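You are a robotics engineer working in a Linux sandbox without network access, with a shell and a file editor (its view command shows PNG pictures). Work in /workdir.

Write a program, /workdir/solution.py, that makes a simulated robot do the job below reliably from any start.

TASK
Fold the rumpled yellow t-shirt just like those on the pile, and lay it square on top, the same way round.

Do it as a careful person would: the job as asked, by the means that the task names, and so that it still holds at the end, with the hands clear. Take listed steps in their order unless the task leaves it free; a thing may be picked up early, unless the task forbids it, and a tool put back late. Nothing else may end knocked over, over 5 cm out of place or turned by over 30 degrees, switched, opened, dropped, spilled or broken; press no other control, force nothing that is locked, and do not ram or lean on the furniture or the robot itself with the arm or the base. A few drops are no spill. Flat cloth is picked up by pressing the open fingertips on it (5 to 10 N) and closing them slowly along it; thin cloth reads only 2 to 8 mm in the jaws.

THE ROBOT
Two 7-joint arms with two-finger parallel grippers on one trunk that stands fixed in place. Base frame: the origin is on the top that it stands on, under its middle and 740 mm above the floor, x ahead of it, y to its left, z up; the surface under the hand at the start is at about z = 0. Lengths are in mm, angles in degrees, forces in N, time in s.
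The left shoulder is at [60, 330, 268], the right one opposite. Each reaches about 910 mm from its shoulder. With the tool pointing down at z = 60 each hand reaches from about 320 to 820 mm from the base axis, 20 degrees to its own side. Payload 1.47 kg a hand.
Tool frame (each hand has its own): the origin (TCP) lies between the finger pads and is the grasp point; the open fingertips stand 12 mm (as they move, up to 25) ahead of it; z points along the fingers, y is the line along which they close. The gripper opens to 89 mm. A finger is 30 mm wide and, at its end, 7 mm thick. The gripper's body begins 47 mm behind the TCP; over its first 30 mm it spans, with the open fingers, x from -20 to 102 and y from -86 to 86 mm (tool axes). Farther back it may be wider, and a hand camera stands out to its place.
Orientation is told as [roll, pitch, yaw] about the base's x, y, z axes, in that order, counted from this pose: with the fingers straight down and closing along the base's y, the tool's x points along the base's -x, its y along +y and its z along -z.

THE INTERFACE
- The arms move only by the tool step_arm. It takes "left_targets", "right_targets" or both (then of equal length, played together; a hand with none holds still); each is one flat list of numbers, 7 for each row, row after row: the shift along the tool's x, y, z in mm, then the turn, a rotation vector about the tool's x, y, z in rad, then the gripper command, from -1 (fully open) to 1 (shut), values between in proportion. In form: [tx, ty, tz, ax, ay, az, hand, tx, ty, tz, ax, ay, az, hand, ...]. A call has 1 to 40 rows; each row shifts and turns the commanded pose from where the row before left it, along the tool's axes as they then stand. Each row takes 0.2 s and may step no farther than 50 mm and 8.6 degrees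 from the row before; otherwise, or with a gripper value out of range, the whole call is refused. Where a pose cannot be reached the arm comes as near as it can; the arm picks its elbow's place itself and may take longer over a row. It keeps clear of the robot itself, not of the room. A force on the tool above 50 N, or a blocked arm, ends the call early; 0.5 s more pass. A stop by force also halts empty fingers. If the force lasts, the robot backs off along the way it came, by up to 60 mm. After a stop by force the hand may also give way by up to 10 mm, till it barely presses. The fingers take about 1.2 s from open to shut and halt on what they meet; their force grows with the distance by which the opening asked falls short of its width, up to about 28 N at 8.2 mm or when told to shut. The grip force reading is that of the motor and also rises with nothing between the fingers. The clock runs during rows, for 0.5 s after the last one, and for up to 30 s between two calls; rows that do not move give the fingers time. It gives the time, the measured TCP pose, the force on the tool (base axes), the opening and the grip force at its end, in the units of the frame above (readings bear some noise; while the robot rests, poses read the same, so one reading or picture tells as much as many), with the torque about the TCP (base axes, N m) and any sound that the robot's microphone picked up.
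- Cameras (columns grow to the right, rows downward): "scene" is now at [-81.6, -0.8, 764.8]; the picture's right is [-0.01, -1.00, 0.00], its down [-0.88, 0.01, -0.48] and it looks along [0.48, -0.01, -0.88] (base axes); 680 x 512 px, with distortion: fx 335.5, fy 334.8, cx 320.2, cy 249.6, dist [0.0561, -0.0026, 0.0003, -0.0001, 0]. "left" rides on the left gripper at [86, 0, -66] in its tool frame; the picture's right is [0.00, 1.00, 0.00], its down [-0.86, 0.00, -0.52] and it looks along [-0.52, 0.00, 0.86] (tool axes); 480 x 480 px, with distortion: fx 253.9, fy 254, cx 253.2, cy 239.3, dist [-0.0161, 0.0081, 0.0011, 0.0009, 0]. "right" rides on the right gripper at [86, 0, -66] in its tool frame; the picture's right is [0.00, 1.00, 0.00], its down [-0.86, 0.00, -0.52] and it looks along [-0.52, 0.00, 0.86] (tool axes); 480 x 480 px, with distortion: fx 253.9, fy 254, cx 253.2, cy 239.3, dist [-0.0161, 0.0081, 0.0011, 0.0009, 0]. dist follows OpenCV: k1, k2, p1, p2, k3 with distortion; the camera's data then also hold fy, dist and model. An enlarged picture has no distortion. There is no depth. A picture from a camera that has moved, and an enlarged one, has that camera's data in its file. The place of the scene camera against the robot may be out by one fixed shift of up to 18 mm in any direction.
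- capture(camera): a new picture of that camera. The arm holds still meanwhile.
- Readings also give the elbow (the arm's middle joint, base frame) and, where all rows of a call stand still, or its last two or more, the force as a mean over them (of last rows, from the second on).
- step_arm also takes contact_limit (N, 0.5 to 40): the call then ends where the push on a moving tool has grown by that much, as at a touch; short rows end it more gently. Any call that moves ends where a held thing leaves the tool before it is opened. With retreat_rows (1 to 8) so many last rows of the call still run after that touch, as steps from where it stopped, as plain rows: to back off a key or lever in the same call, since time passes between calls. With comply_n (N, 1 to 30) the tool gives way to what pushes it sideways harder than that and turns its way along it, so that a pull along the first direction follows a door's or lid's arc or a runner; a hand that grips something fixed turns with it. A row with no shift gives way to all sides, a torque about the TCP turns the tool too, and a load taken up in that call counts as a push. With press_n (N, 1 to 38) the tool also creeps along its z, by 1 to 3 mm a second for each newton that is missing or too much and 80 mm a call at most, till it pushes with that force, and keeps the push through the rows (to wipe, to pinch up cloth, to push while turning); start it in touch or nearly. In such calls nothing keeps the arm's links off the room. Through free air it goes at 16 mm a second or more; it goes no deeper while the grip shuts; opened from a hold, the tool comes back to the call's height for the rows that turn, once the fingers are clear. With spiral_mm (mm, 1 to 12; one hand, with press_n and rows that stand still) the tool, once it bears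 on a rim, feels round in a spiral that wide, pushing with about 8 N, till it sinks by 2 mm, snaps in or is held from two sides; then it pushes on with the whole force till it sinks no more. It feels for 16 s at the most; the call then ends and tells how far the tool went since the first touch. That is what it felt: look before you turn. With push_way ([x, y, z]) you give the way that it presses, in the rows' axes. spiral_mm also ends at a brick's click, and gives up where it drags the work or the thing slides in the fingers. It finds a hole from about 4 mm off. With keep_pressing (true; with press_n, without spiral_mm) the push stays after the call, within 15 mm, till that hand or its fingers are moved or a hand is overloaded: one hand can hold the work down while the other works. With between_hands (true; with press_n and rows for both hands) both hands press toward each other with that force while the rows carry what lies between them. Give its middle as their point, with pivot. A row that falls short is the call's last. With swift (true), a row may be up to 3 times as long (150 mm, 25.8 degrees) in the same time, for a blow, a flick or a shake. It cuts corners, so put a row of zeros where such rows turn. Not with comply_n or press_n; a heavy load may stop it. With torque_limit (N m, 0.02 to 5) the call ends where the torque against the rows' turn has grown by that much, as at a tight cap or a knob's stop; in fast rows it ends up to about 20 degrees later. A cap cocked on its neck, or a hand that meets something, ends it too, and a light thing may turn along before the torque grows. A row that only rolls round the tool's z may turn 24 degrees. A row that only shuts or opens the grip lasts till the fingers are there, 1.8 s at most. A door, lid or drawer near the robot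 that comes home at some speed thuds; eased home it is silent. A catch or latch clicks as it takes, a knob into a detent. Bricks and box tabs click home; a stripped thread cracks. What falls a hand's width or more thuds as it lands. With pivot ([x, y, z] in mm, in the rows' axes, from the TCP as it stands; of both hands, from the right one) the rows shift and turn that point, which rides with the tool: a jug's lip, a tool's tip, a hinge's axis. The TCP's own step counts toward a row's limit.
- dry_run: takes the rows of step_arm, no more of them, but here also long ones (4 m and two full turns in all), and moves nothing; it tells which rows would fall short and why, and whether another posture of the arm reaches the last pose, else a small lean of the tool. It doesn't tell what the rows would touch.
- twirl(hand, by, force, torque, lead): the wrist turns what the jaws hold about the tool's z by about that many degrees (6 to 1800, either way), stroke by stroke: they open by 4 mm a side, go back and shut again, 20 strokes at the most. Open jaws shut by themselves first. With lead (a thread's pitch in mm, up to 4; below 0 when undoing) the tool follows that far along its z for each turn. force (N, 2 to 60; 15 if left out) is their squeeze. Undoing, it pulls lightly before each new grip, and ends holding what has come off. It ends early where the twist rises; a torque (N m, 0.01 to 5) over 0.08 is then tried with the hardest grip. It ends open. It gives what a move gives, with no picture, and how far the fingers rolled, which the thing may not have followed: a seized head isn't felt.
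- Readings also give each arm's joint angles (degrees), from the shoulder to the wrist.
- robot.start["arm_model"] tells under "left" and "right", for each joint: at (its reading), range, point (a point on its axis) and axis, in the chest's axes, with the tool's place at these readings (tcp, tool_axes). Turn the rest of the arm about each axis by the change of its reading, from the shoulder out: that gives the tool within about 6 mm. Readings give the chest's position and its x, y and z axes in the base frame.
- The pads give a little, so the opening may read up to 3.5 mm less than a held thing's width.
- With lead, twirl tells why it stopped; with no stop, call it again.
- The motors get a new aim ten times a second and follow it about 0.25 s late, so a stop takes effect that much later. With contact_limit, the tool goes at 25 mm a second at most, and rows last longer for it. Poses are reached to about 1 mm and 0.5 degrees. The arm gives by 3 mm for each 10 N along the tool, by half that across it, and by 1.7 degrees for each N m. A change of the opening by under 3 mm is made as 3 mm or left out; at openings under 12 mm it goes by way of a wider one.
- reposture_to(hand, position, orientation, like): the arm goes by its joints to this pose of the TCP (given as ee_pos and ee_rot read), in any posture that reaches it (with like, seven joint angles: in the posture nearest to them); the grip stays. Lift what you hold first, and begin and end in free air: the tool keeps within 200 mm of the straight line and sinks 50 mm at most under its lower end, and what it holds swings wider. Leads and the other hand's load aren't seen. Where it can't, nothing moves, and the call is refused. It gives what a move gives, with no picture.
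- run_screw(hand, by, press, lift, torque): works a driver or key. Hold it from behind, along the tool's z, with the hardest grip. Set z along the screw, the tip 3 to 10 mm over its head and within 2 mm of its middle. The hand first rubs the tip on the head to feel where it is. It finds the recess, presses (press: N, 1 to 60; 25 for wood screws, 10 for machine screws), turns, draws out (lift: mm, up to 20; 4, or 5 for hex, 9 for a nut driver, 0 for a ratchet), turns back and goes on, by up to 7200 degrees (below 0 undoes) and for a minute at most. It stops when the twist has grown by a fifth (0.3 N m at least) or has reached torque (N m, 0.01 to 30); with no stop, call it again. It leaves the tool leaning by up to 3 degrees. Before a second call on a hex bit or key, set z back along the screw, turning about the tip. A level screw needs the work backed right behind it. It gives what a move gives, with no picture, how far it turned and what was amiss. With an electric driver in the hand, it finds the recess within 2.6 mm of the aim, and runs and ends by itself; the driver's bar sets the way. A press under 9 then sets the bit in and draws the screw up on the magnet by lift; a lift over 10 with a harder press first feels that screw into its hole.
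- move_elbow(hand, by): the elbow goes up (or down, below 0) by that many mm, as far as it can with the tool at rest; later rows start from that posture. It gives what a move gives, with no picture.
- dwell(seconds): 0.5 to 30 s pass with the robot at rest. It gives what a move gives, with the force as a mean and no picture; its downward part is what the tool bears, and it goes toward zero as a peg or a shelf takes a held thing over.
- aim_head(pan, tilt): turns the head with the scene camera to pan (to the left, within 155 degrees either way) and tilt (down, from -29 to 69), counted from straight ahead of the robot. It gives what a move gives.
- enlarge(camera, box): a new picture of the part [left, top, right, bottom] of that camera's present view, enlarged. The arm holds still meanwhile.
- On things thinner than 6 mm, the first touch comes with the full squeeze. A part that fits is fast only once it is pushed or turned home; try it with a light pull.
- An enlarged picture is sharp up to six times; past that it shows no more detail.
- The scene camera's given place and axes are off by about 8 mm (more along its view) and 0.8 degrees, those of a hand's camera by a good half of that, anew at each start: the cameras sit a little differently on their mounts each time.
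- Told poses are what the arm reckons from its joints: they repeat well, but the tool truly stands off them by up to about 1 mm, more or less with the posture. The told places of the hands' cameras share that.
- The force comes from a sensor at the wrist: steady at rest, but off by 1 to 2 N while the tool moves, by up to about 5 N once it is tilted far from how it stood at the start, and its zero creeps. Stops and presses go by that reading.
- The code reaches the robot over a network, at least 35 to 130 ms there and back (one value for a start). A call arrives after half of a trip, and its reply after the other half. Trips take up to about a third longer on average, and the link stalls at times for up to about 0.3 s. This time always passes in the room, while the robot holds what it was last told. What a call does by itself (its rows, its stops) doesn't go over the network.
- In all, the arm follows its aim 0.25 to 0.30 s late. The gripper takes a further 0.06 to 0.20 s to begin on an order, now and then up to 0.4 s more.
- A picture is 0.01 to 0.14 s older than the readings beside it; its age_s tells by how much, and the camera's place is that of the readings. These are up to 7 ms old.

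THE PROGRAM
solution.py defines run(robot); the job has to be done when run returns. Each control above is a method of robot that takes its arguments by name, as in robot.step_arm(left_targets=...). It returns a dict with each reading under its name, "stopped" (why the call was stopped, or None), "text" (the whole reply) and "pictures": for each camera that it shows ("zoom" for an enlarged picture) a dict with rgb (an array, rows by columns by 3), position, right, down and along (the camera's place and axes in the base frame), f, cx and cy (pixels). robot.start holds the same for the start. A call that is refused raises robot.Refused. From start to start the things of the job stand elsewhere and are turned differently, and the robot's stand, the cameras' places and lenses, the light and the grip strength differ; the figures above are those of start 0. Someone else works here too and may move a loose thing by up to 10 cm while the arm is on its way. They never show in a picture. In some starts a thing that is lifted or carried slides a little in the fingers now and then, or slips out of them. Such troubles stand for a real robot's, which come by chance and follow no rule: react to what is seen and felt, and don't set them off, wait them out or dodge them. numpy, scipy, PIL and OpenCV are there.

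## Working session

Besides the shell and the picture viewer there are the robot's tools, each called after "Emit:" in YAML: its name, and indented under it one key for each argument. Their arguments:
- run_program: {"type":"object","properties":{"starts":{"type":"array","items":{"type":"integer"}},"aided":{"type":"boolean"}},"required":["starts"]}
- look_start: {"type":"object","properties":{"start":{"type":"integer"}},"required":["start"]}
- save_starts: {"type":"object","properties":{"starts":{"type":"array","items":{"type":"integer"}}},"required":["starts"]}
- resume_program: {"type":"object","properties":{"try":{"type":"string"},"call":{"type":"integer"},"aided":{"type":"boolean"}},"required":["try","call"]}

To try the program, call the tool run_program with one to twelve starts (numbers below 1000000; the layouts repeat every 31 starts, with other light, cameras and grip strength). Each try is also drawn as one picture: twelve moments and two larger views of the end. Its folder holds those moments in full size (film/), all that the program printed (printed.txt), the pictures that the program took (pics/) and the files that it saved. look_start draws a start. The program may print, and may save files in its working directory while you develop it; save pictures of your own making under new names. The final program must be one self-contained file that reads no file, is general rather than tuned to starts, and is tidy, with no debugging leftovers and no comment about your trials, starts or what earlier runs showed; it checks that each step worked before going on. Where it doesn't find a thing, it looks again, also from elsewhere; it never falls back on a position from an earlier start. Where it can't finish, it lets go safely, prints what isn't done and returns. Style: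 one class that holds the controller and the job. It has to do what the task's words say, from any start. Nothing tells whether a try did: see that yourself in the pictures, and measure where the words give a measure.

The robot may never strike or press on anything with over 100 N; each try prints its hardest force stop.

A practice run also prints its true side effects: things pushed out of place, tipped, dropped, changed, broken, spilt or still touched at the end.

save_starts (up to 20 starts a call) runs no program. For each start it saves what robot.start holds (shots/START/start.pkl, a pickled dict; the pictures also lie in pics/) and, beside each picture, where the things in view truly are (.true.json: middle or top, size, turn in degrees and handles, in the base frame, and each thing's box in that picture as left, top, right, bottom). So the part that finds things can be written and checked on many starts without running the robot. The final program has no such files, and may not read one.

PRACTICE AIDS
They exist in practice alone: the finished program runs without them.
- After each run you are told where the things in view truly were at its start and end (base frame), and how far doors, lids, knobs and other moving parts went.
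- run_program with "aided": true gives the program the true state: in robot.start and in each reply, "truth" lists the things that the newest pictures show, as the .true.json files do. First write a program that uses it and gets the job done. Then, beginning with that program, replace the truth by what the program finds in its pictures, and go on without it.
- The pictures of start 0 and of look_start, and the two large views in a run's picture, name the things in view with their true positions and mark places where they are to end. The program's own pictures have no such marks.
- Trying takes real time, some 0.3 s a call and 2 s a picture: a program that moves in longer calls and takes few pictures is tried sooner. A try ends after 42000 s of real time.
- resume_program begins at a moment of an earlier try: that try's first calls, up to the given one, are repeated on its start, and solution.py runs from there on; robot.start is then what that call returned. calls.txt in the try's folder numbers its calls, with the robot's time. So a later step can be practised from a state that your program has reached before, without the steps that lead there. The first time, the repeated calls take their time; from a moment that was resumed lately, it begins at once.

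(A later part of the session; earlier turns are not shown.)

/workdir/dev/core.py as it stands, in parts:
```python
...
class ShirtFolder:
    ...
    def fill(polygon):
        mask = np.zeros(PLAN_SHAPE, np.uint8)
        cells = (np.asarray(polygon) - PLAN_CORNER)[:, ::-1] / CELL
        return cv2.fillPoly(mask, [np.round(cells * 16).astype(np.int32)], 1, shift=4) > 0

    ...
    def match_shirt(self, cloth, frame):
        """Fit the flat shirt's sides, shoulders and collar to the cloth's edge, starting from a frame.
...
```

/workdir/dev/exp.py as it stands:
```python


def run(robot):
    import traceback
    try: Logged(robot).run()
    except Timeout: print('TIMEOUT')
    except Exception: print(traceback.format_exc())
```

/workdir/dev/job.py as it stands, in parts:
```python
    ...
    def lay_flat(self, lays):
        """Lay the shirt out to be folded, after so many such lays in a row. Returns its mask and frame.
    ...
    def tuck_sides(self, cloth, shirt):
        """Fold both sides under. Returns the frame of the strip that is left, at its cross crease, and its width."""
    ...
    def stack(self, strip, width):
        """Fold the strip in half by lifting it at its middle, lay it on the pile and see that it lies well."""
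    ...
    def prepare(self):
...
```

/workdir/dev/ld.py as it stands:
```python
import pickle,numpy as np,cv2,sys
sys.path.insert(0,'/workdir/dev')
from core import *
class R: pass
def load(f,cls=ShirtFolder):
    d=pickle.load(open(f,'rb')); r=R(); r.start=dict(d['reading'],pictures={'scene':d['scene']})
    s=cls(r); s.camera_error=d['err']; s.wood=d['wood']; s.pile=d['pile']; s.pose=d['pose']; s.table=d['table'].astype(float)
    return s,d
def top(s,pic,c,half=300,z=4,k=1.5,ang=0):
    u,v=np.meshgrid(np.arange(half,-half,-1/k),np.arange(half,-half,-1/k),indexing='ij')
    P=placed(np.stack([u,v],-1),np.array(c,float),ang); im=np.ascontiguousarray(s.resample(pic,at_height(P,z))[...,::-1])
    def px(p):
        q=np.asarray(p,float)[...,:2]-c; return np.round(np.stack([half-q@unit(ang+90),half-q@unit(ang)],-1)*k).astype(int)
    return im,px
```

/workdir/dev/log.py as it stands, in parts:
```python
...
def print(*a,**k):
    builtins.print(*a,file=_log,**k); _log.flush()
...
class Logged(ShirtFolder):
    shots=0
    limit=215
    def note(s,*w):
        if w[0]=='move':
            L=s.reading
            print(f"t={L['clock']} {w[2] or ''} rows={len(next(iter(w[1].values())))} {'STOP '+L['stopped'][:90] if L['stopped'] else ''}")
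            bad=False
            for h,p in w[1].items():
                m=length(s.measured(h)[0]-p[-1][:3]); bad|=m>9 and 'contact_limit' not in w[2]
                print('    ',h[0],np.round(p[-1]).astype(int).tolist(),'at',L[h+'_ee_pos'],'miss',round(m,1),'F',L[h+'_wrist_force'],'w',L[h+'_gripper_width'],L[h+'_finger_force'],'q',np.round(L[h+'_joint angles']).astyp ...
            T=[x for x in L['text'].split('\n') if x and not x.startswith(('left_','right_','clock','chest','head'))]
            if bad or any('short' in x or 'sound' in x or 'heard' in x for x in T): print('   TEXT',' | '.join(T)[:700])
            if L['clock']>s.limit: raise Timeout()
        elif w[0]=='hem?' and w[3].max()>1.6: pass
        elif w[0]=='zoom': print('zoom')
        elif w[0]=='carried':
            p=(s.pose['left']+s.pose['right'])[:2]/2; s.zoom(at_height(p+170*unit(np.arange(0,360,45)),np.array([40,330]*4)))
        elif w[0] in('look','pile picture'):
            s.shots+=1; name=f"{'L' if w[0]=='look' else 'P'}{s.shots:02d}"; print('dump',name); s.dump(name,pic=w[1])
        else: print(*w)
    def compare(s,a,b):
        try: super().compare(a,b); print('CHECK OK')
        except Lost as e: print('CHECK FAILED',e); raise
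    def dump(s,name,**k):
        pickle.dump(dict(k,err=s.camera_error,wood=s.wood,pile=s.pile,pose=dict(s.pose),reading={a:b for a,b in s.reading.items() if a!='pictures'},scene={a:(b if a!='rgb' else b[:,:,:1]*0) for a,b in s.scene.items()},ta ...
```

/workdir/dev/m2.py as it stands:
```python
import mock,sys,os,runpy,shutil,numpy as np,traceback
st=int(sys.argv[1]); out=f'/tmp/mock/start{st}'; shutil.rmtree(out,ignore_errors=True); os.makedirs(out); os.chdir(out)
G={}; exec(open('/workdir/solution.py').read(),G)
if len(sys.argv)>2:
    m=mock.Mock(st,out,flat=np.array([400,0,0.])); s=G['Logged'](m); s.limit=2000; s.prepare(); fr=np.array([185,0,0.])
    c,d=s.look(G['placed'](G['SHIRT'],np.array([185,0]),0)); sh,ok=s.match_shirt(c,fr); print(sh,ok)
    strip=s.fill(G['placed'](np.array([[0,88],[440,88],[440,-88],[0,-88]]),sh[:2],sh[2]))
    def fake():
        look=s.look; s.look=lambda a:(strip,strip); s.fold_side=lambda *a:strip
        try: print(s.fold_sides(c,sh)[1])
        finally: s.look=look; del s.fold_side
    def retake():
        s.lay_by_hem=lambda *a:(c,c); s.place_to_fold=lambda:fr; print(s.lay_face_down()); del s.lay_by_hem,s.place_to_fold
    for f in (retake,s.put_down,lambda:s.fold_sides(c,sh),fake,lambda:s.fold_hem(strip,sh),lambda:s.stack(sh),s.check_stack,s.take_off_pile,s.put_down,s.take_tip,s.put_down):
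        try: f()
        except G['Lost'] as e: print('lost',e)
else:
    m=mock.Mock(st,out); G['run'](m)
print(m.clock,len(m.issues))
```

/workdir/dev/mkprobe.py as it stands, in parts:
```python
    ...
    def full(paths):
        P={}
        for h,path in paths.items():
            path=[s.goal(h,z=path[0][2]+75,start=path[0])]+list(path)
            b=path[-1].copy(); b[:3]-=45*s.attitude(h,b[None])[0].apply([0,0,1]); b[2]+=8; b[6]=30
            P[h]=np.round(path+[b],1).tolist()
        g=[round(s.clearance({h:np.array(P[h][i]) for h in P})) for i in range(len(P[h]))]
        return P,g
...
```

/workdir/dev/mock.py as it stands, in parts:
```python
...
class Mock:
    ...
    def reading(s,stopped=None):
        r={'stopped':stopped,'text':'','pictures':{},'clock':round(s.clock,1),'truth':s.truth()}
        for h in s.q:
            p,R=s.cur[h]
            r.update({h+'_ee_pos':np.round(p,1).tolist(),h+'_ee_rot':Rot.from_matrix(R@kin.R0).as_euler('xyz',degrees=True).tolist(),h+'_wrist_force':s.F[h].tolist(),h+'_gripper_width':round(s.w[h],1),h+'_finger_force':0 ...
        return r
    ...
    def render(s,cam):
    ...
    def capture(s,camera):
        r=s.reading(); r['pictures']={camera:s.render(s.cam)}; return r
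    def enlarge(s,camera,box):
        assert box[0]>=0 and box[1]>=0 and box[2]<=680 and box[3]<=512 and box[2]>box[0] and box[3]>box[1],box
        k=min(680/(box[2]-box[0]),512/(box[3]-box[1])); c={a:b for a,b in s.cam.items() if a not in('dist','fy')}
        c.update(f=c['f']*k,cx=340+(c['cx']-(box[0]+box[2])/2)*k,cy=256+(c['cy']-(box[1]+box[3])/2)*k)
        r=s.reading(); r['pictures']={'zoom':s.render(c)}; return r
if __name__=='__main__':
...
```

View /tmp/a.png

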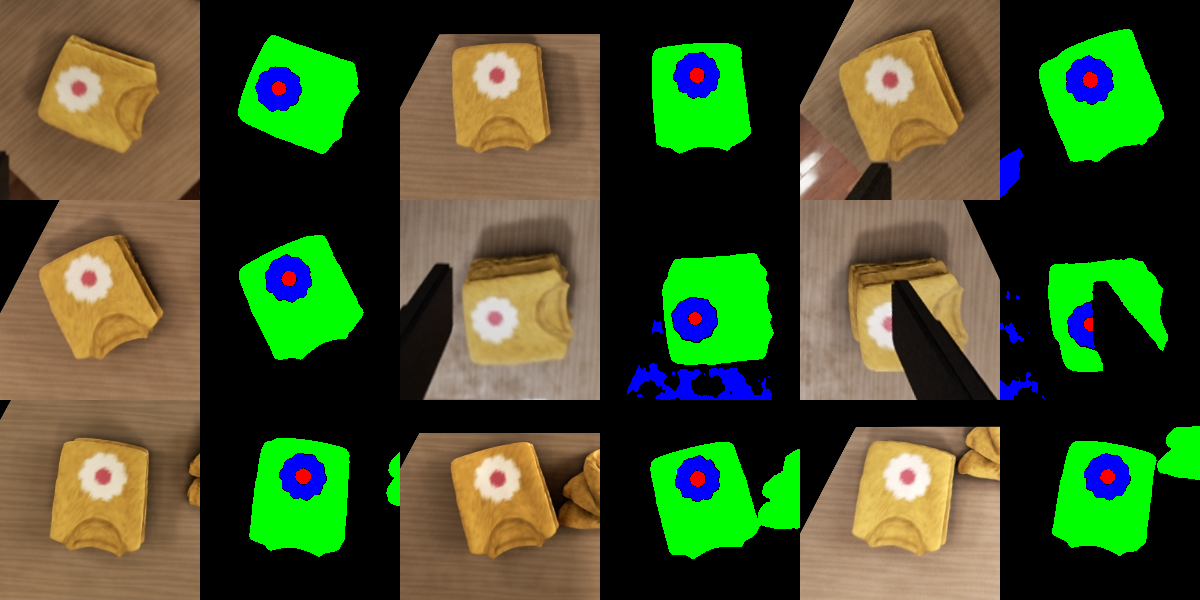

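```bash
cd /workdir/dev; sed -i 's/limit=215/limit=320/' log.py; cat core.py job.py log.py exp.py > ../solution.py
python - <<'E'
s=open('mock.py').read()
s=s.replace("""        r=s.reading(); r['pictures']={camera:s.render(s.cam)}; return r
    def enlarge""","""        r=s.reading()
        if camera!='scene':
            p,R=s.cur[camera]; cam=dict(position=p+R@[86,0,-66],right=R[:,1],down=R@[-.857,0,-.515],along=R@[-.515,0,.857],f=254,cx=253,cy=240)
            e,q=s.err,s.q; s.err=e*0; s.q={}; r['pictures']={camera:s.render(cam)}; s.err,s.q=e,q; return r
        r['pictures']={camera:s.render(s.cam)}; return r
    def enlarge""")
open('mock.py','w').write(s)
open('m2.py','w').write('''import mock,sys,os,runpy,shutil,numpy as np,traceback,time
st=int(sys.argv[1]); out=f'/tmp/mock/start{st}'; shutil.rmtree(out,ignore_errors=True); os.makedirs(out); os.chdir(out)
G={}; exec(open('/workdir/solution.py').read(),G)
if len(sys.argv)>2:
    m=mock.Mock(st,out,flat=np.array([400,0,0.])); s=G['Logged'](m); s.limit=2000; s.prepare(); fr=np.array([185,0,0.])
    m.X=np.c_[G['placed'](m.V,fr[:2],0),np.full(len(m.V),2.)]; m.T=m.T
    c,d=s.look(G['placed'](G['SHIRT'],np.array([185,0]),0)); sh,ok=s.match_shirt(c,fr); print(sh,ok,d.sum()*4)
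    strip=s.fill(G['placed'](np.array([[0,88],[440,88],[440,-88],[0,-88]]),sh[:2],sh[2])); dz=G['length'](s.grid-G['placed']([278,0],sh[:2],sh[2]))<45
    def fake():
        look=s.look; s.look=lambda a:(strip,dz); s.tuck_side=lambda *a:(strip,dz)
        try: print(s.tuck_sides(c,sh))
        finally: s.look=look; del s.tuck_side
    def retake(dd):
        s.lay_by_hem=lambda *a:(c,dd); s.place_to_fold=lambda:fr; print(s.lay_flat(0) is None); del s.lay_by_hem,s.place_to_fold
    for f in (lambda:retake(dz),lambda:retake(dz&False),s.put_down,lambda:s.tuck_sides(c,sh),fake,lambda:s.stack(np.r_[G['placed']([203,0],sh[:2],sh[2]),sh[2]],178),s.put_down,s.take_off_pile,s.put_down,s.take_tip,s.put_down):
        t=time.process_time()
        try: f()
        except G['Lost'] as e: print('lost',e)
        print('step',round(time.process_time()-t,1))
else:
    m=mock.Mock(st,out); G['run'](m)
print(m.clock,len(m.issues))
''')
E
python m2.py 0 f; grep -v '^t=\|^     [lr]' /tmp/mock/start0/log.txt | tail -40; python m2.py 3;  grep -v '^t=\|^     [lr]' /tmp/mock/start3/log.txt | tail -30
```

```text
[186.02570173  -1.92687867   0.75      ] 0.9255616249199013 8272
False
step 0.0
True
step 0.2
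step 0.1
lost the folded sides did not leave an even strip
step 2.0
(array([384.19863165,   0.7090033 ,   0.80476801]), np.float64(177.00000000000003))
step 0.0
lost the shirt does not lie square on the pile
step 3.6
step 0.0
step 0.2
step 1.0
step 0.5
step 0.1
100.00000000000051 0
zoom
dump L02
flat [186.  -2.   1.] 0.93 307.0 6356.0 [2.77998458e+02 2.61936575e-02]
flat [186.  -2.   1.] 0.93 307.0 0.0 None
take {'left': [510.0, 224.0, 30.0, -90.0, 0.0, 0.0, 50.0], 'right': [512.0, -226.0, 30.0, 90.0, 0.0, -0.0, 50.0]} 42
dry 22 ok {'left': [195.0, 96.0, 35.0, 1.0, 1.0, -45.0, 0.0], 'right': [574.0, 102.0, 34.0, 1.0, 1.0, -45.0, 0.0]}
tuck 1 [ 11. 392.] [86. 86.]
zoom
dump L03
edge 1 [88, 81, 83, 81, 78, 80, 76, 82, 77, 82, 83, 85, 88, 87, 90, 96] [77. 89.]
dry 180 ok {'left': [577.0, -85.0, 34.0, 1.0, -1.0, 45.0, 0.0], 'right': [193.0, -97.0, 37.0, 1.0, -0.0, 20.0, 0.0]}
tuck -1 [ 10. 392.] [-96. -85.]
zoom
dump L04
edge 1 [88, 85, 84, 83, 80, 82, 78, 84, 79, 85, 83, 89, 90, 90, 94, 96] [79. 91.]
edge -1 [-85, -90, -85, -82, -83, -79, -77, -79, -76, -80, -74, -78, -76, -77, -77, -78] [-87. -74.]
strip [200.1  -5.8   2.7] [166. 165.] 88 None 4088.0 [-16. 410.]
edge 1 [88, 89, 89, 89, 88, 88, 88, 88, 89, 89, 89, 89, 88, 88, 88, 90] [88. 89.]
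edge 1 [88, 89, 89, 89, 88, 88, 88, 88, 89, 89, 89, 89, 88, 88, 88, 90] [88. 89.]
edge -1 [-89, -88, -88, -88, -89, -89, -89, -89, -88, -88, -88, -88, -89, -89, -89, -87] [-89. -88.]
strip [200.   -1.9   0.8] [177. 177.] 89 [ 2.59190539e+02 -4.24304461e-02] 6356.0 [-15. 427.]
pile [ 278.4 -267.1  330.8] 0.99 daisy [ 238. -245.]
zoom
dump P05
pile [ 278.2 -267.   331. ] 0.99 daisy [ 238. -244.]
place [376. 156.   0.] 244 [ 45. 116.  45.  45.  47. 104.  79.]
dump P06
survey [[110.0, 111.0], [109.0, 110.0], [92.0, 93.0], [86.0, 87.0]] 8436.0 [-45.40285966   2.62068274]
dry 152 ok {'left': [219.0, -156.0, 92.0, 61.0, 17.0, -41.0, 0.0], 'right': [183.0, -279.0, 94.0, 61.0, -16.0, 23.0, 0.0]}
zoom
dump P07
survey [[105.0, 110.0], [109.0, 112.0], [99.0, 114.0], [91.0, 110.0]] 5516.0 [-28.90739568  14.58120591]
laid [-1.  2. 21. 23.] [ 3. 15. 19.] [16. 12.]
CHECK FAILED the shirt does not lie square on the pile
take {'right': [359.0, -312.0, 114.0, 4.0, 0.0, 0.0, 50.0]} 24
   TEXT 
pile [ 278.4 -267.1  330.8] 0.99 daisy [ 238. -245.]
zoom
dump L08
take {'left': [639.0, 186.0, 30.0, 43.0, 0.0, 0.0, 50.0]} 26
MOCK! 80.4 overstretched 96
MOCK! 80.6 overstretched 96
MOCK! 80.8 overstretched 96
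MOCK! 81.0 overstretched 96
MOCK! 81.2 overstretched 96
MOCK! 81.4 overstretched 96
MOCK! 82.2 overstretched 106
MOCK! 83.0 overstretched 102
MOCK! 83.2 overstretched 98
MOCK! 83.4 overstretched 98
MOCK! 83.6 overstretched 98
MOCK! 83.8 overstretched 98
MOCK! 84.0 overstretched 98
MOCK! 84.2 overstretched 98
MOCK! 84.4 overstretched 98
MOCK! 84.6 overstretched 98
MOCK! 84.8 overstretched 98
MOCK! 85.0 overstretched 98
MOCK! 85.2 overstretched 98
MOCK! 85.4 overstretched 98
MOCK! 85.6 overstretched 98
MOCK! 85.8 overstretched 98
MOCK! 86.0 overstretched 98
MOCK! 86.2 overstretched 98
MOCK! 86.4 overstretched 98
MOCK! 86.6 overstretched 98
MOCK! 86.8 overstretched 98
MOCK! 87.0 overstretched 98
MOCK! 87.2 overstretched 98
MOCK! 87.4 overstretched 98
MOCK! 87.6 overstretched 98
MOCK! 87.8 overstretched 98
MOCK! 88.0 overstretched 98
MOCK! 88.2 overstretched 98
321.79999999999336 34
zoom
hanging 340 434.0 7.399999618530273
place [196.   0.   0.] 4 [ 43.  58. 281.  53.  74. 114.  55.  60. 114.  55.]
pile [ 299.8 -352.3    2.1] 0.98 daisy [ 254. -354.]
zoom
dump L19
flat [171.  -9. -12.] 0.67 298.0 0.0 None
take {'left': [516.0, 98.0, 30.0, -90.0, 0.0, 0.0, 50.0], 'right': [516.0, -180.0, 30.0, 90.0, 0.0, -0.0, 50.0]} 38
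zoom
hanging 283 408.0 6.19379997253418
place [196.   0.   0.] 4 [ 43.  58. 281.  53.  74. 114.  55.  60. 114.  55.]
pile [ 299.8 -352.3    2.1] 0.98 daisy [ 254. -354.]
zoom
dump L20
flat [139.  -3.  -2.] 0.91 295.0 8328.0 [290.70156282   0.52669015]
dry 22 ok {'left': [218.0, 95.0, 34.0, -2.0, -1.0, -45.0, 0.0], 'right': [533.0, 86.0, 34.0, -1.0, -1.0, -45.0, 0.0]}
tuck 1 [ 78. 392.] [86. 86.]
zoom
dump L21
edge 1 [68, 96, 96, 95, 96, 93, 91, 91, 86, 89, 83, 86, 84, 83, 83, 80] [93. 83.]
Starting over: a side did not go under.
pile [ 299.8 -352.3    2.1] 0.98 daisy [ 254. -354.]
zoom
dump L22
take {'left': [232.0, 74.0, 30.0, -54.0, -0.0, 0.0, 50.0]} 17
place [304.   0.  90.] 0 [107. 191.  69.  49. 156.  53. 160.]
zoom
dump L23
take {'right': [310.0, 72.0, 30.0, 70.0, -0.0, -0.0, 50.0]} 35
TIMEOUT
```

```bash
cd /workdir/dev; sed -i 's/limit=320/limit=290/' log.py; cat core.py job.py log.py exp.py > ../solution.py; cp core.py core_v5.py; cp job.py job_v5.py
```

```text
(no output)
```

Emit:
run_program:
  starts: [217,218,220,222,225,226,229,232,236,239,244,245]

```text
start 217: the program ran to its end; ended at 292 s after 116 calls; force stops 0; side effects: kt tee is still touched; picture: runs/018_start217/film.png
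truly, at the start (base frame, mm): daisy t-shirt middle [276.0, -11.0, 26.0], its own corners (two of the hem, then the upper outer ends) [[295.0, -12.0, 1.0], [245.0, 32.0, 1.0], [213.0, 60.0, 5.0], [361.0, -61.0, 1.0]], the middle of its top edge [240.0, 98.0, 1.0], 24% lying open; folded daisy t-shirt middle [280.0, -265.0, 52.0], turned -119.0 degrees; folded daisy t-shirt middle [285.0, -259.0, 31.0], turned -118.0 degrees; folded daisy t-shirt middle [277.0, -262.0, 10.0], turned -121.0 degrees
truly, at the end (base frame, mm): daisy t-shirt middle [590.0, 161.0, 346.0], its own corners (two of the hem, then the upper outer ends) [[584.0, 298.0, 510.0], [576.0, 16.0, 523.0], [563.0, 45.0, 212.0], [625.0, 248.0, 236.0]], the middle of its top edge [576.0, 185.0, 164.0], 14% lying open

start 218: the program ran to its end; ended at 291 s after 115 calls; force stops 0; side effects: kt tee is still touched; picture: runs/018_start218/film.png
truly, at the start (base frame, mm): daisy t-shirt middle [190.0, -10.0, 26.0], its own corners (two of the hem, then the upper outer ends) [[208.0, -5.0, 1.0], [148.0, 23.0, 1.0], [109.0, 41.0, 5.0], [286.0, -33.0, 1.0]], the middle of its top edge [125.0, 85.0, 1.0], 23% lying open; folded daisy t-shirt middle [518.0, -266.0, 52.0], turned -22.0 degrees; folded daisy t-shirt middle [518.0, -262.0, 31.0], turned -20.0 degrees; folded daisy t-shirt middle [521.0, -268.0, 10.0], turned -23.0 degrees
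truly, at the end (base frame, mm): daisy t-shirt middle [298.0, -61.0, 8.0], its own corners (two of the hem, then the upper outer ends) [[331.0, -265.0, 16.0], [103.0, -110.0, 19.0], [207.0, 163.0, 6.0], [430.0, -132.0, 2.0]], the middle of its top edge [443.0, 68.0, 3.0], 69% lying open; folded daisy t-shirt middle [518.0, -262.0, 31.0], turned -20.0 degrees; folded daisy t-shirt middle [521.0, -268.0, 10.0], turned -23.0 degrees; folded daisy t-shirt middle [518.0, -266.0, 52.0], turned -22.0 degrees

start 220: the program ran to its end; ended at 291 s after 134 calls; force stops 0; side effects: kt tee is still touched; picture: runs/018_start220/film.png
truly, at the start (base frame, mm): daisy t-shirt middle [295.0, -15.0, 26.0], its own corners (two of the hem, then the upper outer ends) [[313.0, -21.0, 1.0], [277.0, 35.0, 1.0], [253.0, 71.0, 5.0], [364.0, -86.0, 1.0]], the middle of its top edge [290.0, 100.0, 1.0], 24% lying open; folded daisy t-shirt middle [302.0, -350.0, 52.0], turned -87.0 degrees; folded daisy t-shirt middle [309.0, -342.0, 31.0], turned -86.0 degrees; folded daisy t-shirt middle [304.0, -350.0, 10.0], turned -88.0 degrees
truly, at the end (base frame, mm): daisy t-shirt middle [228.0, 11.0, 18.0], its own corners (two of the hem, then the upper outer ends) [[311.0, -76.0, 8.0], [259.0, -13.0, 6.0], [248.0, -59.0, 22.0], [223.0, -54.0, 21.0]], the middle of its top edge [195.0, -124.0, 4.0], 30% lying open; folded daisy t-shirt middle [299.0, -352.0, 31.0], turned -88.0 degrees; folded daisy t-shirt middle [298.0, -355.0, 10.0], turned -89.0 degrees; folded daisy t-shirt middle [282.0, -364.0, 52.0], turned -92.0 degrees

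start 222: the program ran to its end; ended at 294 s after 117 calls; force stops 0; side effects: kt tee is still touched; picture: runs/018_start222/film.png
truly, at the start (base frame, mm): daisy t-shirt middle [324.0, -53.0, 26.0], its own corners (two of the hem, then the upper outer ends) [[342.0, -56.0, 1.0], [299.0, -5.0, 1.0], [272.0, 27.0, 5.0], [401.0, -114.0, 1.0]], the middle of its top edge [304.0, 61.0, 1.0], 24% lying open; folded daisy t-shirt middle [318.0, -359.0, 52.0], turned -115.0 degrees; folded daisy t-shirt middle [323.0, -354.0, 31.0], turned -114.0 degrees; folded daisy t-shirt middle [316.0, -356.0, 10.0], turned -116.0 degrees
truly, at the end (base frame, mm): daisy t-shirt middle [487.0, 22.0, 8.0], its own corners (two of the hem, then the upper outer ends) [[300.0, 168.0, 2.0], [301.0, -118.0, 21.0], [580.0, -127.0, 1.0], [592.0, 164.0, 1.0]], the middle of its top edge [678.0, 25.0, 2.0], 76% lying open; folded daisy t-shirt middle [323.0, -354.0, 31.0], turned -114.0 degrees; folded daisy t-shirt middle [316.0, -356.0, 10.0], turned -116.0 degrees; folded daisy t-shirt middle [318.0, -359.0, 52.0], turned -115.0 degrees

start 225: the program ran to its end; ended at 292 s after 123 calls; force stops 0; side effects: kt tee is still touched; picture: runs/018_start225/film.png
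truly, at the start (base frame, mm): daisy t-shirt middle [329.0, 126.0, 26.0], its own corners (two of the hem, then the upper outer ends) [[310.0, 126.0, 1.0], [361.0, 83.0, 1.0], [393.0, 56.0, 5.0], [243.0, 174.0, 1.0]], the middle of its top edge [367.0, 17.0, 1.0], 24% lying open; folded daisy t-shirt middle [305.0, 484.0, 52.0], turned 111.0 degrees; folded daisy t-shirt middle [302.0, 481.0, 31.0], turned 112.0 degrees
truly, at the end (base frame, mm): daisy t-shirt middle [450.0, 7.0, 312.0], its own corners (two of the hem, then the upper outer ends) [[469.0, -154.0, 507.0], [467.0, 157.0, 507.0], [462.0, 154.0, 162.0], [462.0, -99.0, 215.0]], the middle of its top edge [423.0, -12.0, 117.0], 13% lying open

start 226: the program ran to its end; ended at 291 s after 123 calls; force stops 0; side effects: kt tee is still touched; picture: runs/018_start226/film.png
truly, at the start (base frame, mm): daisy t-shirt middle [379.0, -25.0, 26.0], its own corners (two of the hem, then the upper outer ends) [[396.0, -33.0, 1.0], [364.0, 26.0, 1.0], [343.0, 63.0, 5.0], [442.0, -101.0, 1.0]], the middle of its top edge [382.0, 90.0, 1.0], 24% lying open; folded daisy t-shirt middle [390.0, -361.0, 52.0], turned -65.0 degrees; folded daisy t-shirt middle [393.0, -359.0, 31.0], turned -64.0 degrees; folded daisy t-shirt middle [391.0, -366.0, 10.0], turned -66.0 degrees
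truly, at the end (base frame, mm): daisy t-shirt middle [335.0, -19.0, 7.0], its own corners (two of the hem, then the upper outer ends) [[167.0, 142.0, 29.0], [175.0, -134.0, 35.0], [417.0, -172.0, 6.0], [418.0, 138.0, 1.0]], the middle of its top edge [528.0, -41.0, 2.0], 73% lying open; folded daisy t-shirt middle [393.0, -359.0, 31.0], turned -64.0 degrees; folded daisy t-shirt middle [391.0, -366.0, 10.0], turned -66.0 degrees; folded daisy t-shirt middle [390.0, -361.0, 52.0], turned -65.0 degrees

start 229: the program ran to its end; ended at 293 s after 118 calls; force stops 0; side effects: kt tee is still touched; picture: runs/018_start229/film.png
truly, at the start (base frame, mm): daisy t-shirt middle [395.0, -13.0, 26.0], its own corners (two of the hem, then the upper outer ends) [[409.0, -26.0, 1.0], [401.0, 40.0, 1.0], [395.0, 82.0, 5.0], [426.0, -106.0, 1.0]], the middle of its top edge [441.0, 93.0, 1.0], 24% lying open; folded daisy t-shirt middle [261.0, -313.0, 52.0], turned -88.0 degrees; folded daisy t-shirt middle [268.0, -306.0, 31.0], turned -87.0 degrees
truly, at the end (base frame, mm): daisy t-shirt middle [577.0, 133.0, 414.0], its own corners (two of the hem, then the upper outer ends) [[525.0, 291.0, 222.0], [577.0, 318.0, 504.0], [576.0, 29.0, 321.0], [615.0, 220.0, 433.0]], the middle of its top edge [594.0, -40.0, 472.0], 20% lying open

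start 232: the program ran to its end; ended at 290 s after 121 calls; force stops 0; side effects: kt tee is still touched; picture: runs/018_start232/film.png
truly, at the start (base frame, mm): daisy t-shirt middle [237.0, 88.0, 26.0], its own corners (two of the hem, then the upper outer ends) [[221.0, 98.0, 1.0], [244.0, 35.0, 1.0], [259.0, -4.0, 5.0], [185.0, 172.0, 1.0]], the middle of its top edge [217.0, -25.0, 1.0], 24% lying open; folded daisy t-shirt middle [303.0, 436.0, 52.0], turned 107.0 degrees; folded daisy t-shirt middle [299.0, 430.0, 31.0], turned 109.0 degrees; folded daisy t-shirt middle [302.0, 435.0, 10.0], turned 106.0 degrees
truly, at the end (base frame, mm): daisy t-shirt middle [428.0, -33.0, 6.0], its own corners (two of the hem, then the upper outer ends) [[576.0, 155.0, 8.0], [540.0, -119.0, 8.0], [430.0, -205.0, 1.0], [273.0, 170.0, 8.0]], the middle of its top edge [244.0, -92.0, 2.0], 78% lying open; folded daisy t-shirt middle [299.0, 430.0, 31.0], turned 109.0 degrees; folded daisy t-shirt middle [303.0, 436.0, 52.0], turned 107.0 degrees; folded daisy t-shirt middle [302.0, 435.0, 10.0], turned 106.0 degrees

start 236: the program ran to its end; ended at 291 s after 103 calls; force stops 0; side effects: kt tee is still touched; picture: runs/018_start236/film.png
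truly, at the start (base frame, mm): daisy t-shirt middle [174.0, 19.0, 26.0], its own corners (two of the hem, then the upper outer ends) [[193.0, 15.0, 1.0], [151.0, 67.0, 1.0], [125.0, 100.0, 5.0], [250.0, -45.0, 1.0]], the middle of its top edge [158.0, 133.0, 1.0], 24% lying open; folded daisy t-shirt middle [280.0, -205.0, 52.0], turned -108.0 degrees; folded daisy t-shirt middle [285.0, -204.0, 31.0], turned -107.0 degrees; folded daisy t-shirt middle [277.0, -206.0, 10.0], turned -110.0 degrees
truly, at the end (base frame, mm): daisy t-shirt middle [354.0, 201.0, 11.0], its own corners (two of the hem, then the upper outer ends) [[492.0, 352.0, 2.0], [266.0, 422.0, 2.0], [488.0, 234.0, 6.0], [345.0, 179.0, 16.0]], the middle of its top edge [345.0, 15.0, 1.0], 43% lying open; folded daisy t-shirt middle [285.0, -204.0, 31.0], turned -107.0 degrees; folded daisy t-shirt middle [280.0, -205.0, 52.0], turned -108.0 degrees; folded daisy t-shirt middle [277.0, -206.0, 10.0], turned -110.0 degrees

start 239: the program ran to its end; ended at 291 s after 125 calls; force stops 0; side effects: none; picture: runs/018_start239/film.png
truly, at the start (base frame, mm): daisy t-shirt middle [226.0, 0.0, 26.0], its own corners (two of the hem, then the upper outer ends) [[244.0, -5.0, 1.0], [205.0, 49.0, 1.0], [179.0, 82.0, 5.0], [299.0, -67.0, 1.0]], the middle of its top edge [214.0, 114.0, 1.0], 24% lying open; folded daisy t-shirt middle [283.0, -331.0, 52.0], turned -72.0 degrees; folded daisy t-shirt middle [287.0, -325.0, 31.0], turned -70.0 degrees; folded daisy t-shirt middle [284.0, -330.0, 10.0], turned -73.0 degrees
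truly, at the end (base frame, mm): daisy t-shirt middle [272.0, -331.0, 78.0], its own corners (two of the hem, then the upper outer ends) [[345.0, -237.0, 70.0], [373.0, -373.0, 68.0], [323.0, -284.0, 84.0], [328.0, -303.0, 83.0]], the middle of its top edge [367.0, -288.0, 64.0], 29% lying open; folded daisy t-shirt middle [283.0, -331.0, 52.0], turned -72.0 degrees; folded daisy t-shirt middle [287.0, -325.0, 31.0], turned -70.0 degrees; folded daisy t-shirt middle [284.0, -330.0, 10.0], turned -73.0 degrees

start 244: the program ran to its end; ended at 290 s after 117 calls; force stops 0; side effects: none; picture: runs/018_start244/film.png
truly, at the start (base frame, mm): daisy t-shirt middle [271.0, 116.0, 26.0], its own corners (two of the hem, then the upper outer ends) [[285.0, 104.0, 1.0], [275.0, 170.0, 1.0], [267.0, 211.0, 5.0], [305.0, 24.0, 1.0]], the middle of its top edge [313.0, 223.0, 1.0], 24% lying open; folded daisy t-shirt middle [380.0, -116.0, 52.0], turned -100.0 degrees; folded daisy t-shirt middle [386.0, -119.0, 31.0], turned -99.0 degrees; folded daisy t-shirt middle [379.0, -123.0, 10.0], turned -102.0 degrees
truly, at the end (base frame, mm): daisy t-shirt middle [368.0, -115.0, 77.0], its own corners (two of the hem, then the upper outer ends) [[478.0, -63.0, 88.0], [456.0, -202.0, 90.0], [415.0, -87.0, 84.0], [424.0, -143.0, 72.0]], the middle of its top edge [458.0, -133.0, 86.0], 26% lying open; folded daisy t-shirt middle [380.0, -116.0, 52.0], turned -100.0 degrees; folded daisy t-shirt middle [386.0, -119.0, 31.0], turned -99.0 degrees; folded daisy t-shirt middle [379.0, -123.0, 10.0], turned -102.0 degrees

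start 245: the program ran to its end; ended at 241 s after 106 calls; force stops 0; side effects: none; picture: runs/018_start245/film.png
truly, at the start (base frame, mm): daisy t-shirt middle [370.0, -27.0, 26.0], its own corners (two of the hem, then the upper outer ends) [[384.0, -40.0, 1.0], [376.0, 26.0, 1.0], [370.0, 68.0, 5.0], [402.0, -120.0, 1.0]], the middle of its top edge [415.0, 79.0, 1.0], 24% lying open; folded daisy t-shirt middle [403.0, -310.0, 52.0], turned -78.0 degrees; folded daisy t-shirt middle [409.0, -299.0, 31.0], turned -77.0 degrees; folded daisy t-shirt middle [405.0, -306.0, 10.0], turned -80.0 degrees
truly, at the end (base frame, mm): daisy t-shirt middle [391.0, -310.0, 77.0], its own corners (two of the hem, then the upper outer ends) [[489.0, -223.0, 74.0], [499.0, -350.0, 83.0], [423.0, -262.0, 81.0], [432.0, -293.0, 75.0]], the middle of its top edge [488.0, -290.0, 77.0], 27% lying open; folded daisy t-shirt middle [403.0, -310.0, 52.0], turned -78.0 degrees; folded daisy t-shirt middle [409.0, -299.0, 31.0], turned -77.0 degrees; folded daisy t-shirt middle [405.0, -306.0, 10.0], turned -80.0 degrees
```

```bash
cd /workdir/runs; for s in 217 218 220 222 225 226 229 232 236 239 244 245; do echo "=== $s"; awk '/^t=/{t=$1} /^(hanging|flat|tuck|strip|survey|laid|CHECK|Starting|TIMEOUT|The shirt|Traceback)/{print t,$0}' 018_start$s/log.txt | cut -c1-170; done
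```

```text
=== 217
t=48.3 hanging 461 254.0 7.787599563598633
t=72.9 hanging 432 296.0 9.0
t=91.8 hanging 288 430.0 13.0
t=102.9 flat [170.  82.  -6.] 0.5 229.0 5296.0 [281.08019945 -12.8076084 ]
t=118.3 hanging 231 360.0 13.0
t=143.6 hanging 423 262.0 15.0
t=164.0 hanging 438 286.0 10.587599754333496
t=184.8 hanging 472 246.0 6.19379997253418
t=208.2 hanging 538 304.0 7.0
t=227.9 hanging 519 348.0 5.0
t=265.1 hanging 300 442.0 5.393799781799316
t=276.4 flat [177. 149. -20.] 0.7 282.0 6260.0 [288.76893559  13.44483798]
t=291.8 TIMEOUT
=== 218
t=46.4 hanging 401 252.0 9.0
t=71.7 hanging 429 310.0 9.0
t=93.1 hanging 281 436.0 11.0
t=106.4 flat [ 193. -287.   62.] 0.56 229.0 5852.0 [281.84974956 -13.00868328]
t=123.9 hanging 240 426.0 15.0
t=146.7 hanging 435 266.0 15.393798828125
t=166.7 hanging 319 436.0 11.79379940032959
t=179.2 flat [ 159. -278.   54.] 0.52 208.0 0.0 None
t=192.7 hanging 282 440.0 15.0
t=204.8 flat [ 171. -250.   48.] 0.71 274.0 5976.0 [303.7438963    4.95748881]
t=217.6 hanging 293 380.0 7.787599563598633
t=237.6 hanging 440 346.0 13.0
t=258.2 hanging 441 286.0 7.0
t=282.6 hanging 296 470.0 27.362796783447266
t=290.5 TIMEOUT
=== 220
t=52.7 hanging 429 270.0 7.787599563598633
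t=74.1 hanging 431 304.0 4.599999904632568
t=95.7 hanging 299 440.0 9.0
t=106.4 flat [112.  -5.  -4.] 0.53 240.0 6012.0 [291.03471333  -6.91501918]
t=124.6 hanging 267 440.0 5.0
t=135.2 flat [127. -12.   6.] 0.79 286.0 6200.0 [287.93224869  -7.65258553]
t=151.6 hanging 280 390.0 3.3937997817993164
t=161.8 flat [130.  -3.   6.] 0.84 298.0 6188.0 [287.49273388  -5.66756243]
t=161.8 tuck 1 [ 65. 392.] [86. 86.]
t=178.0 tuck -1 [ 55. 392.] [-76. -75.]
t=202.6 strip [143.2   6.5   5. ] [174. 167.] 85 [283.52470875   0.74771452] 6364.0 [ 23. 423.]
t=206.8 survey [[97.0, 107.0], [109.0, 111.0], [86.0, 92.0], [89.0, 91.0]] 6336.0 [-47.05403463  -0.19509509]
t=239.7 survey [[92.0, 101.0], [116.0, 119.0], [92.0, 103.0], [99.0, 110.0]] 5956.0 [-52.87690705   0.32160505]
t=239.7 laid [-6.  8. 11. 19.] [ 3. 11. 11.] [-6.  1.]
t=239.7 CHECK FAILED the shirt does not lie square on the pile
t=239.7 Starting over: the shirt does not lie square on the pile.
t=279.4 hanging 234 162.0 3.3937997817993164
t=284.1 Starting over: no corner of the shirt lies free.
t=291.2 TIMEOUT
=== 222
t=50.9 hanging 454 238.0 9.0
t=71.1 hanging 418 288.0 9.0
t=81.3 Starting over: a hand did not get to its place.
t=129.3 hanging 417 222.0 3.3937997817993164
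t=149.1 hanging 392 408.0 31.0
t=169.7 hanging 509 338.0 5.0
t=191.1 hanging 289 460.0 42.5751953125
t=219.1 hanging 282 436.0 4.599999904632568
t=231.1 flat [172.  19.  -3.] 0.85 302.0 5940.0 [286.15061558  28.81382063]
t=248.6 hanging 299 392.0 6.19379997253418
t=258.6 flat [165.  15.  -0.] 0.78 297.0 5876.0 [288.7983683   19.00031717]
t=275.1 hanging 308 376.0 5.0
t=293.9 TIMEOUT
=== 225
t=47.5 hanging 455 288.0 5.0
t=71.7 hanging 280 472.0 7.393799781799316
t=101.6 hanging 274 408.0 33.37519454956055
t=113.3 flat [645.  41. 191.] 0.69 286.0 6148.0 [291.41228732   3.14139625]
t=126.9 hanging 302 450.0 42.544193267822266
t=138.5 flat [614.   2. 179.] 0.93 311.0 6428.0 [280.21869759   1.08346164]
t=138.5 tuck 1 [ 21. 390.] [86. 86.]
t=158.2 tuck -1 [ 18. 392.] [-74. -65.]
t=178.9 strip [599.3  -8.9 178. ] [179. 167.] 85 [267.31090723   4.03813481] 6172.0 [-17. 422.]
t=187.0 survey [[95.0, 104.0], [114.0, 117.0], [92.0, 96.0], [87.0, 89.0]] 6340.0 [-52.40256734   4.41561051]
t=213.6 survey [[99.0, 111.0], [118.0, 119.0], [102.0, 119.0], [93.0, 106.0]] 6108.0 [-43.79791085   7.27259478]
t=213.6 laid [ 7.  2. 23. 17.] [ 1. 17. 13.] [9. 3.]
t=213.6 CHECK FAILED the shirt does not lie square on the pile
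t=213.6 Starting over: the shirt does not lie square on the pile.
t=252.8 hanging 373 188.0 3.3937997817993164
t=271.9 hanging 371 296.0 3.3937997817993164
t=291.7 TIMEOUT
=== 226
t=54.9 hanging 435 270.0 9.0
t=73.5 hanging 425 292.0 11.0
t=95.3 hanging 304 436.0 10.199999809265137
t=107.3 flat [139.  -3.  -3.] 0.55 239.0 5608.0 [289.09557772   2.36313298]
t=125.0 hanging 278 374.0 9.787599563598633
t=148.4 hanging 464 316.0 11.787599563598633
t=167.8 hanging 430 316.0 7.0
t=189.7 hanging 470 164.0 3.3937997817993164
t=211.2 hanging 522 326.0 3.3937997817993164
t=230.2 hanging 520 348.0 7.0
t=254.4 hanging 311 452.0 7.0
t=265.9 flat [159.   9. -10.] 0.73 291.0 6044.0 [290.11918549  -0.68335141]
t=284.3 hanging 279 378.0 7.0
t=291.3 TIMEOUT
=== 229
t=47.4 hanging 431 262.0 8.993799209594727
t=71.7 hanging 436 292.0 4.599999904632568
t=91.8 hanging 314 412.0 5.0
t=102.7 flat [123.  65.   5.] 0.53 244.0 6024.0 [297.20723928 -68.45229858]
t=120.3 hanging 272 424.0 7.399999618530273
t=131.2 flat [134.  40. -11.] 0.64 264.0 0.0 None
t=144.4 hanging 288 424.0 7.787599563598633
t=155.3 flat [131.  45.  -4.] 0.82 308.0 6268.0 [301.25758568  -9.59286506]
t=169.7 hanging 473 342.0 3.3937997817993164
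t=193.4 hanging 300 452.0 7.0
t=203.8 flat [158.  27.   4.] 0.78 286.0 5732.0 [294.60294281   1.24344412]
t=223.7 hanging 284 386.0 5.393799781799316
t=234.4 flat [169.  56.  -5.] 0.72 285.0 6240.0 [290.88967774  -4.10826286]
t=249.3 hanging 291 380.0 5.0
t=269.8 hanging 472 266.0 13.0
t=292.8 TIMEOUT
=== 232
t=47.6 hanging 451 224.0 9.393799781799316
t=68.1 hanging 429 304.0 16.575199127197266
t=87.9 hanging 281 460.0 22.17519760131836
t=114.0 hanging 252 436.0 7.393799781799316
t=125.8 flat [646. -30. 185.] 0.61 254.0 0.0 None
t=138.9 hanging 305 394.0 7.0
t=151.6 flat [660.   3. 190.] 0.66 284.0 4864.0 [162.51428878  23.96430263]
t=164.5 hanging 294 410.0 13.0
t=177.2 flat [662.   6. 188.] 0.84 312.0 0.0 None
t=198.7 hanging 338 388.0 4.599999904632568
t=211.2 flat [665. -36. 178.] 0.55 315.0 5656.0 [162.86383842  11.01033193]
t=226.2 hanging 299 400.0 15.0
t=237.9 flat [669.   6. 189.] 0.83 244.0 0.0 None
t=250.0 hanging 338 384.0 3.3937997817993164
t=261.9 flat [659. -38. 179.] 0.49 317.0 5344.0 [163.84361031  -0.24256073]
t=275.0 hanging 297 390.0 15.0
t=286.9 flat [662.   8. 191.] 0.87 290.0 0.0 None
t=290.3 TIMEOUT
=== 236
t=49.4 hanging 458 246.0 5.0
t=75.0 hanging 435 296.0 9.0
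t=97.3 hanging 379 492.0 36.5751953125
t=119.1 hanging 550 308.0 5.0
t=159.3 hanging 547 342.0 5.0
t=189.0 hanging 343 458.0 6.19379997253418
t=201.2 flat [139. 244. -34.] 0.7 292.0 6388.0 [285.29789342   1.1412451 ]
t=224.3 hanging 254 360.0 14.593799591064453
t=248.1 hanging 436 338.0 14.593799591064453
t=272.2 hanging 498 272.0 4.599999904632568
t=291.0 TIMEOUT
=== 239
t=46.0 hanging 446 272.0 6.19379997253418
t=65.2 hanging 437 320.0 9.0
t=85.8 hanging 458 252.0 5.393799781799316
t=108.5 hanging 530 318.0 5.0
t=127.8 hanging 499 348.0 6.19379997253418
t=147.9 hanging 305 434.0 40.568992614746094
t=176.4 hanging 274 412.0 6.19379997253418
t=187.5 flat [156.  14.  -4.] 0.85 291.0 5272.0 [285.38990921   1.33258825]
t=199.4 hanging 290 404.0 4.599999904632568
t=209.9 flat [144.   4.  -5.] 0.82 294.0 5852.0 [2.84259634e+02 1.96956391e-01]
t=209.9 tuck 1 [ 50. 392.] [86. 86.]
t=227.1 tuck -1 [ 42. 392.] [-71. -77.]
t=253.7 strip [159.8  18.9  -6.3] [189. 177.] 90 [276.27190568   3.95967321] 5892.0 [-12. 426.]
t=263.5 survey [[101.0, 111.0], [108.0, 110.0], [86.0, 91.0], [93.0, 95.0]] 6212.0 [-45.08101556  -1.60189131]
t=290.8 TIMEOUT
=== 244
t=49.6 hanging 430 282.0 8.993799209594727
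t=70.5 hanging 428 294.0 4.599999904632568
t=90.0 hanging 379 460.0 39.36279296875
t=112.3 hanging 534 318.0 5.0
t=132.7 hanging 542 346.0 7.787599563598633
t=158.2 hanging 298 460.0 7.787599563598633
t=171.3 flat [163. 209.  -3.] 0.68 268.0 6584.0 [299.09821391  -2.34642036]
t=189.8 hanging 272 396.0 6.19379997253418
t=201.2 flat [160. 167.   0.] 0.81 291.0 6512.0 [284.00487932  -3.82916396]
t=201.2 tuck 1 [ 56. 392.] [86. 86.]
t=224.9 tuck -1 [ 43. 392.] [-71. -72.]
t=247.1 strip [173.5 177.7   0.2] [163. 171.] 82 [287.3295946    2.28600435] 6420.0 [ 14. 425.]
t=251.7 survey [[97.0, 107.0], [110.0, 112.0], [86.0, 92.0], [91.0, 93.0]] 6340.0 [-47.53301575  -1.16668545]
t=288.2 survey [[93.0, 101.0], [118.0, 122.0], [91.0, 107.0], [98.0, 107.0]] 5876.0 [-54.31517194  -3.60834781]
t=288.2 laid [-6. 10. 15. 14.] [ 4. 16.  9.] [-7. -2.]
t=288.2 CHECK FAILED the shirt does not lie square on the pile
t=288.2 Starting over: the shirt does not lie square on the pile.
t=290.2 TIMEOUT
=== 245
t=52.4 hanging 442 268.0 9.0
t=77.1 hanging 430 300.0 3.3937997817993164
t=97.4 hanging 299 474.0 9.787599563598633
t=109.0 flat [167.  45.  -4.] 0.59 262.0 5964.0 [296.06377933   2.73986499]
t=122.1 hanging 263 398.0 9.787599563598633
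t=132.4 flat [158.  61.  -5.] 0.73 275.0 6056.0 [289.88390983 -18.22490293]
t=144.7 hanging 278 390.0 5.393799781799316
t=155.3 flat [182.  55.  -4.] 0.85 288.0 6224.0 [288.14966479  -5.77197434]
t=155.3 tuck 1 [ 41. 392.] [86. 86.]
t=175.6 tuck -1 [ 29. 392.] [-74. -78.]
t=199.1 strip [196.6  65.5  -5. ] [183. 181.] 90 [280.87404705   0.76585355] 6564.0 [-14. 421.]
t=207.4 survey [[108.0, 117.0], [100.0, 102.0], [84.0, 89.0], [94.0, 96.0]] 6120.0 [-37.70959939  -3.45496173]
t=240.5 survey [[107.0, 117.0], [105.0, 107.0], [88.0, 95.0], [102.0, 111.0]] 6244.0 [-40.68846645  -6.36044111]
t=240.5 laid [ 0.  5.  6. 15.] [2. 7. 9.] [-3. -3.]
t=240.5 CHECK OK
```

```bash
cd /workdir/dev; cat g5.py; cat g3.py; ls ../runs/018_start245 ../runs/018_start245/film
```

```text
"""g5.py cols k RUN... : all flat lays with the matched outline; caches them in /tmp/flats.pkl"""
import sys,re,glob,pickle,numpy as np,cv2
exec(open('core.py').read()+open('job.py').read())
import ld
cols,k=int(sys.argv[1]),float(sys.argv[2]); ims=[]; out=[]
for run in sys.argv[3:]:
  for r in sorted(glob.glob(f'../runs/{run}_start*')):
    L=open(r+'/log.txt').read()
    for m in re.finditer(r'dump (L\d+)\nflat \[(.*?)\]',L):
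        s,d=ld.load(f'{r}/{m[1]}.pkl',ShirtFolder); s.reading=d['reading']; f=np.array(m[2].split(),float)
        cloth,daisy=s.see_shirt(d['pic']); sh,q=s.match_shirt(cloth,f)
        if q<0.55: continue
        im,px=ld.top(s,d['pic'],placed([220,0],sh[:2],sh[2]),270,k=k,ang=sh[2]); cv2.polylines(im,[px(placed(SHIRT,sh[:2],sh[2]))],True,(255,0,0),1)
        e=s.edges(cloth,sh,np.arange(70.,231,20)); D=local(s.grid[daisy],sh[:2],sh[2])
        name=r.split('start')[1]+m[1]; out.append((r,m[1],sh))
        cv2.putText(im,f"{name} {q:.2f} w{(e[1]-e[-1]).min():.0f}",(3,13),0,.45,(255,255,0),1)
        if len(D): cv2.putText(im,f"{len(D)*4} {D.mean(0).round()}",(3,28),0,.45,(255,255,0),1)
        ims.append(cv2.resize(im,(int(540*k),)*2))
pickle.dump(out,open('/tmp/flats.pkl','wb'))
while len(ims)%cols: ims.append(ims[0]*0)
cv2.imwrite('/tmp/a.png',np.vstack([np.hstack(ims[i:i+cols]) for i in range(0,len(ims),cols)]))
"""g3.py cols k run_start:Lnn ... top views"""
import sys,numpy as np,cv2
exec(open('core.py').read()+open('job.py').read())
import ld
cols,k=int(sys.argv[1]),float(sys.argv[2]); ims=[]
for a in sys.argv[3:]:
    r,ns=a.split(':'); run,st=r.split('_'); c=None
    for n in ns.split(','):
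        s,d=ld.load(f'../runs/{run}_start{st}/{n}.pkl',ShirtFolder)
        if n[0]=='P':
            im,px=ld.top(s,d['pic'],s.pile[:2],200,z=75,k=k*1.4,ang=s.pile[2]); cv2.polylines(im,[px(placed(FOLDED_OUTLINE*PILE_SIZE,s.pile[:2],s.pile[2]))],True,(255,0,0),1)
        else:
            if c is None: c=s.grid[s.see_shirt(d['pic'])[0]].mean(0)
            im,px=ld.top(s,d['pic'],c,280,k=k)
        im=cv2.resize(im,(int(560*k),)*2); cv2.putText(im,st+n,(3,13),0,.5,(255,255,0),1); ims.append(im)
while len(ims)%cols: ims.append(ims[0]*0)
cv2.imwrite('/tmp/a.png',np.vstack([np.hstack(ims[i:i+cols]) for i in range(0,len(ims),cols)]))
../runs/018_start245:
L02.pkl
L03.pkl
L04.pkl
L05.pkl
L06.pkl
L07.pkl
L08.pkl
L09.pkl
L10.pkl
P01.pkl
P11.pkl
P12.pkl
P13.pkl
calls.txt
film
film.png
log.txt
pics
printed.txt
solution.py

../runs/018_start245/film:
00_0s.png
01_14s.png
02_19s.png
03_34s.png
04_58s.png
05_83s.png
06_111s.png
07_129s.png
08_152s.png
09_179s.png
10_204s.png
11_241s.png
```

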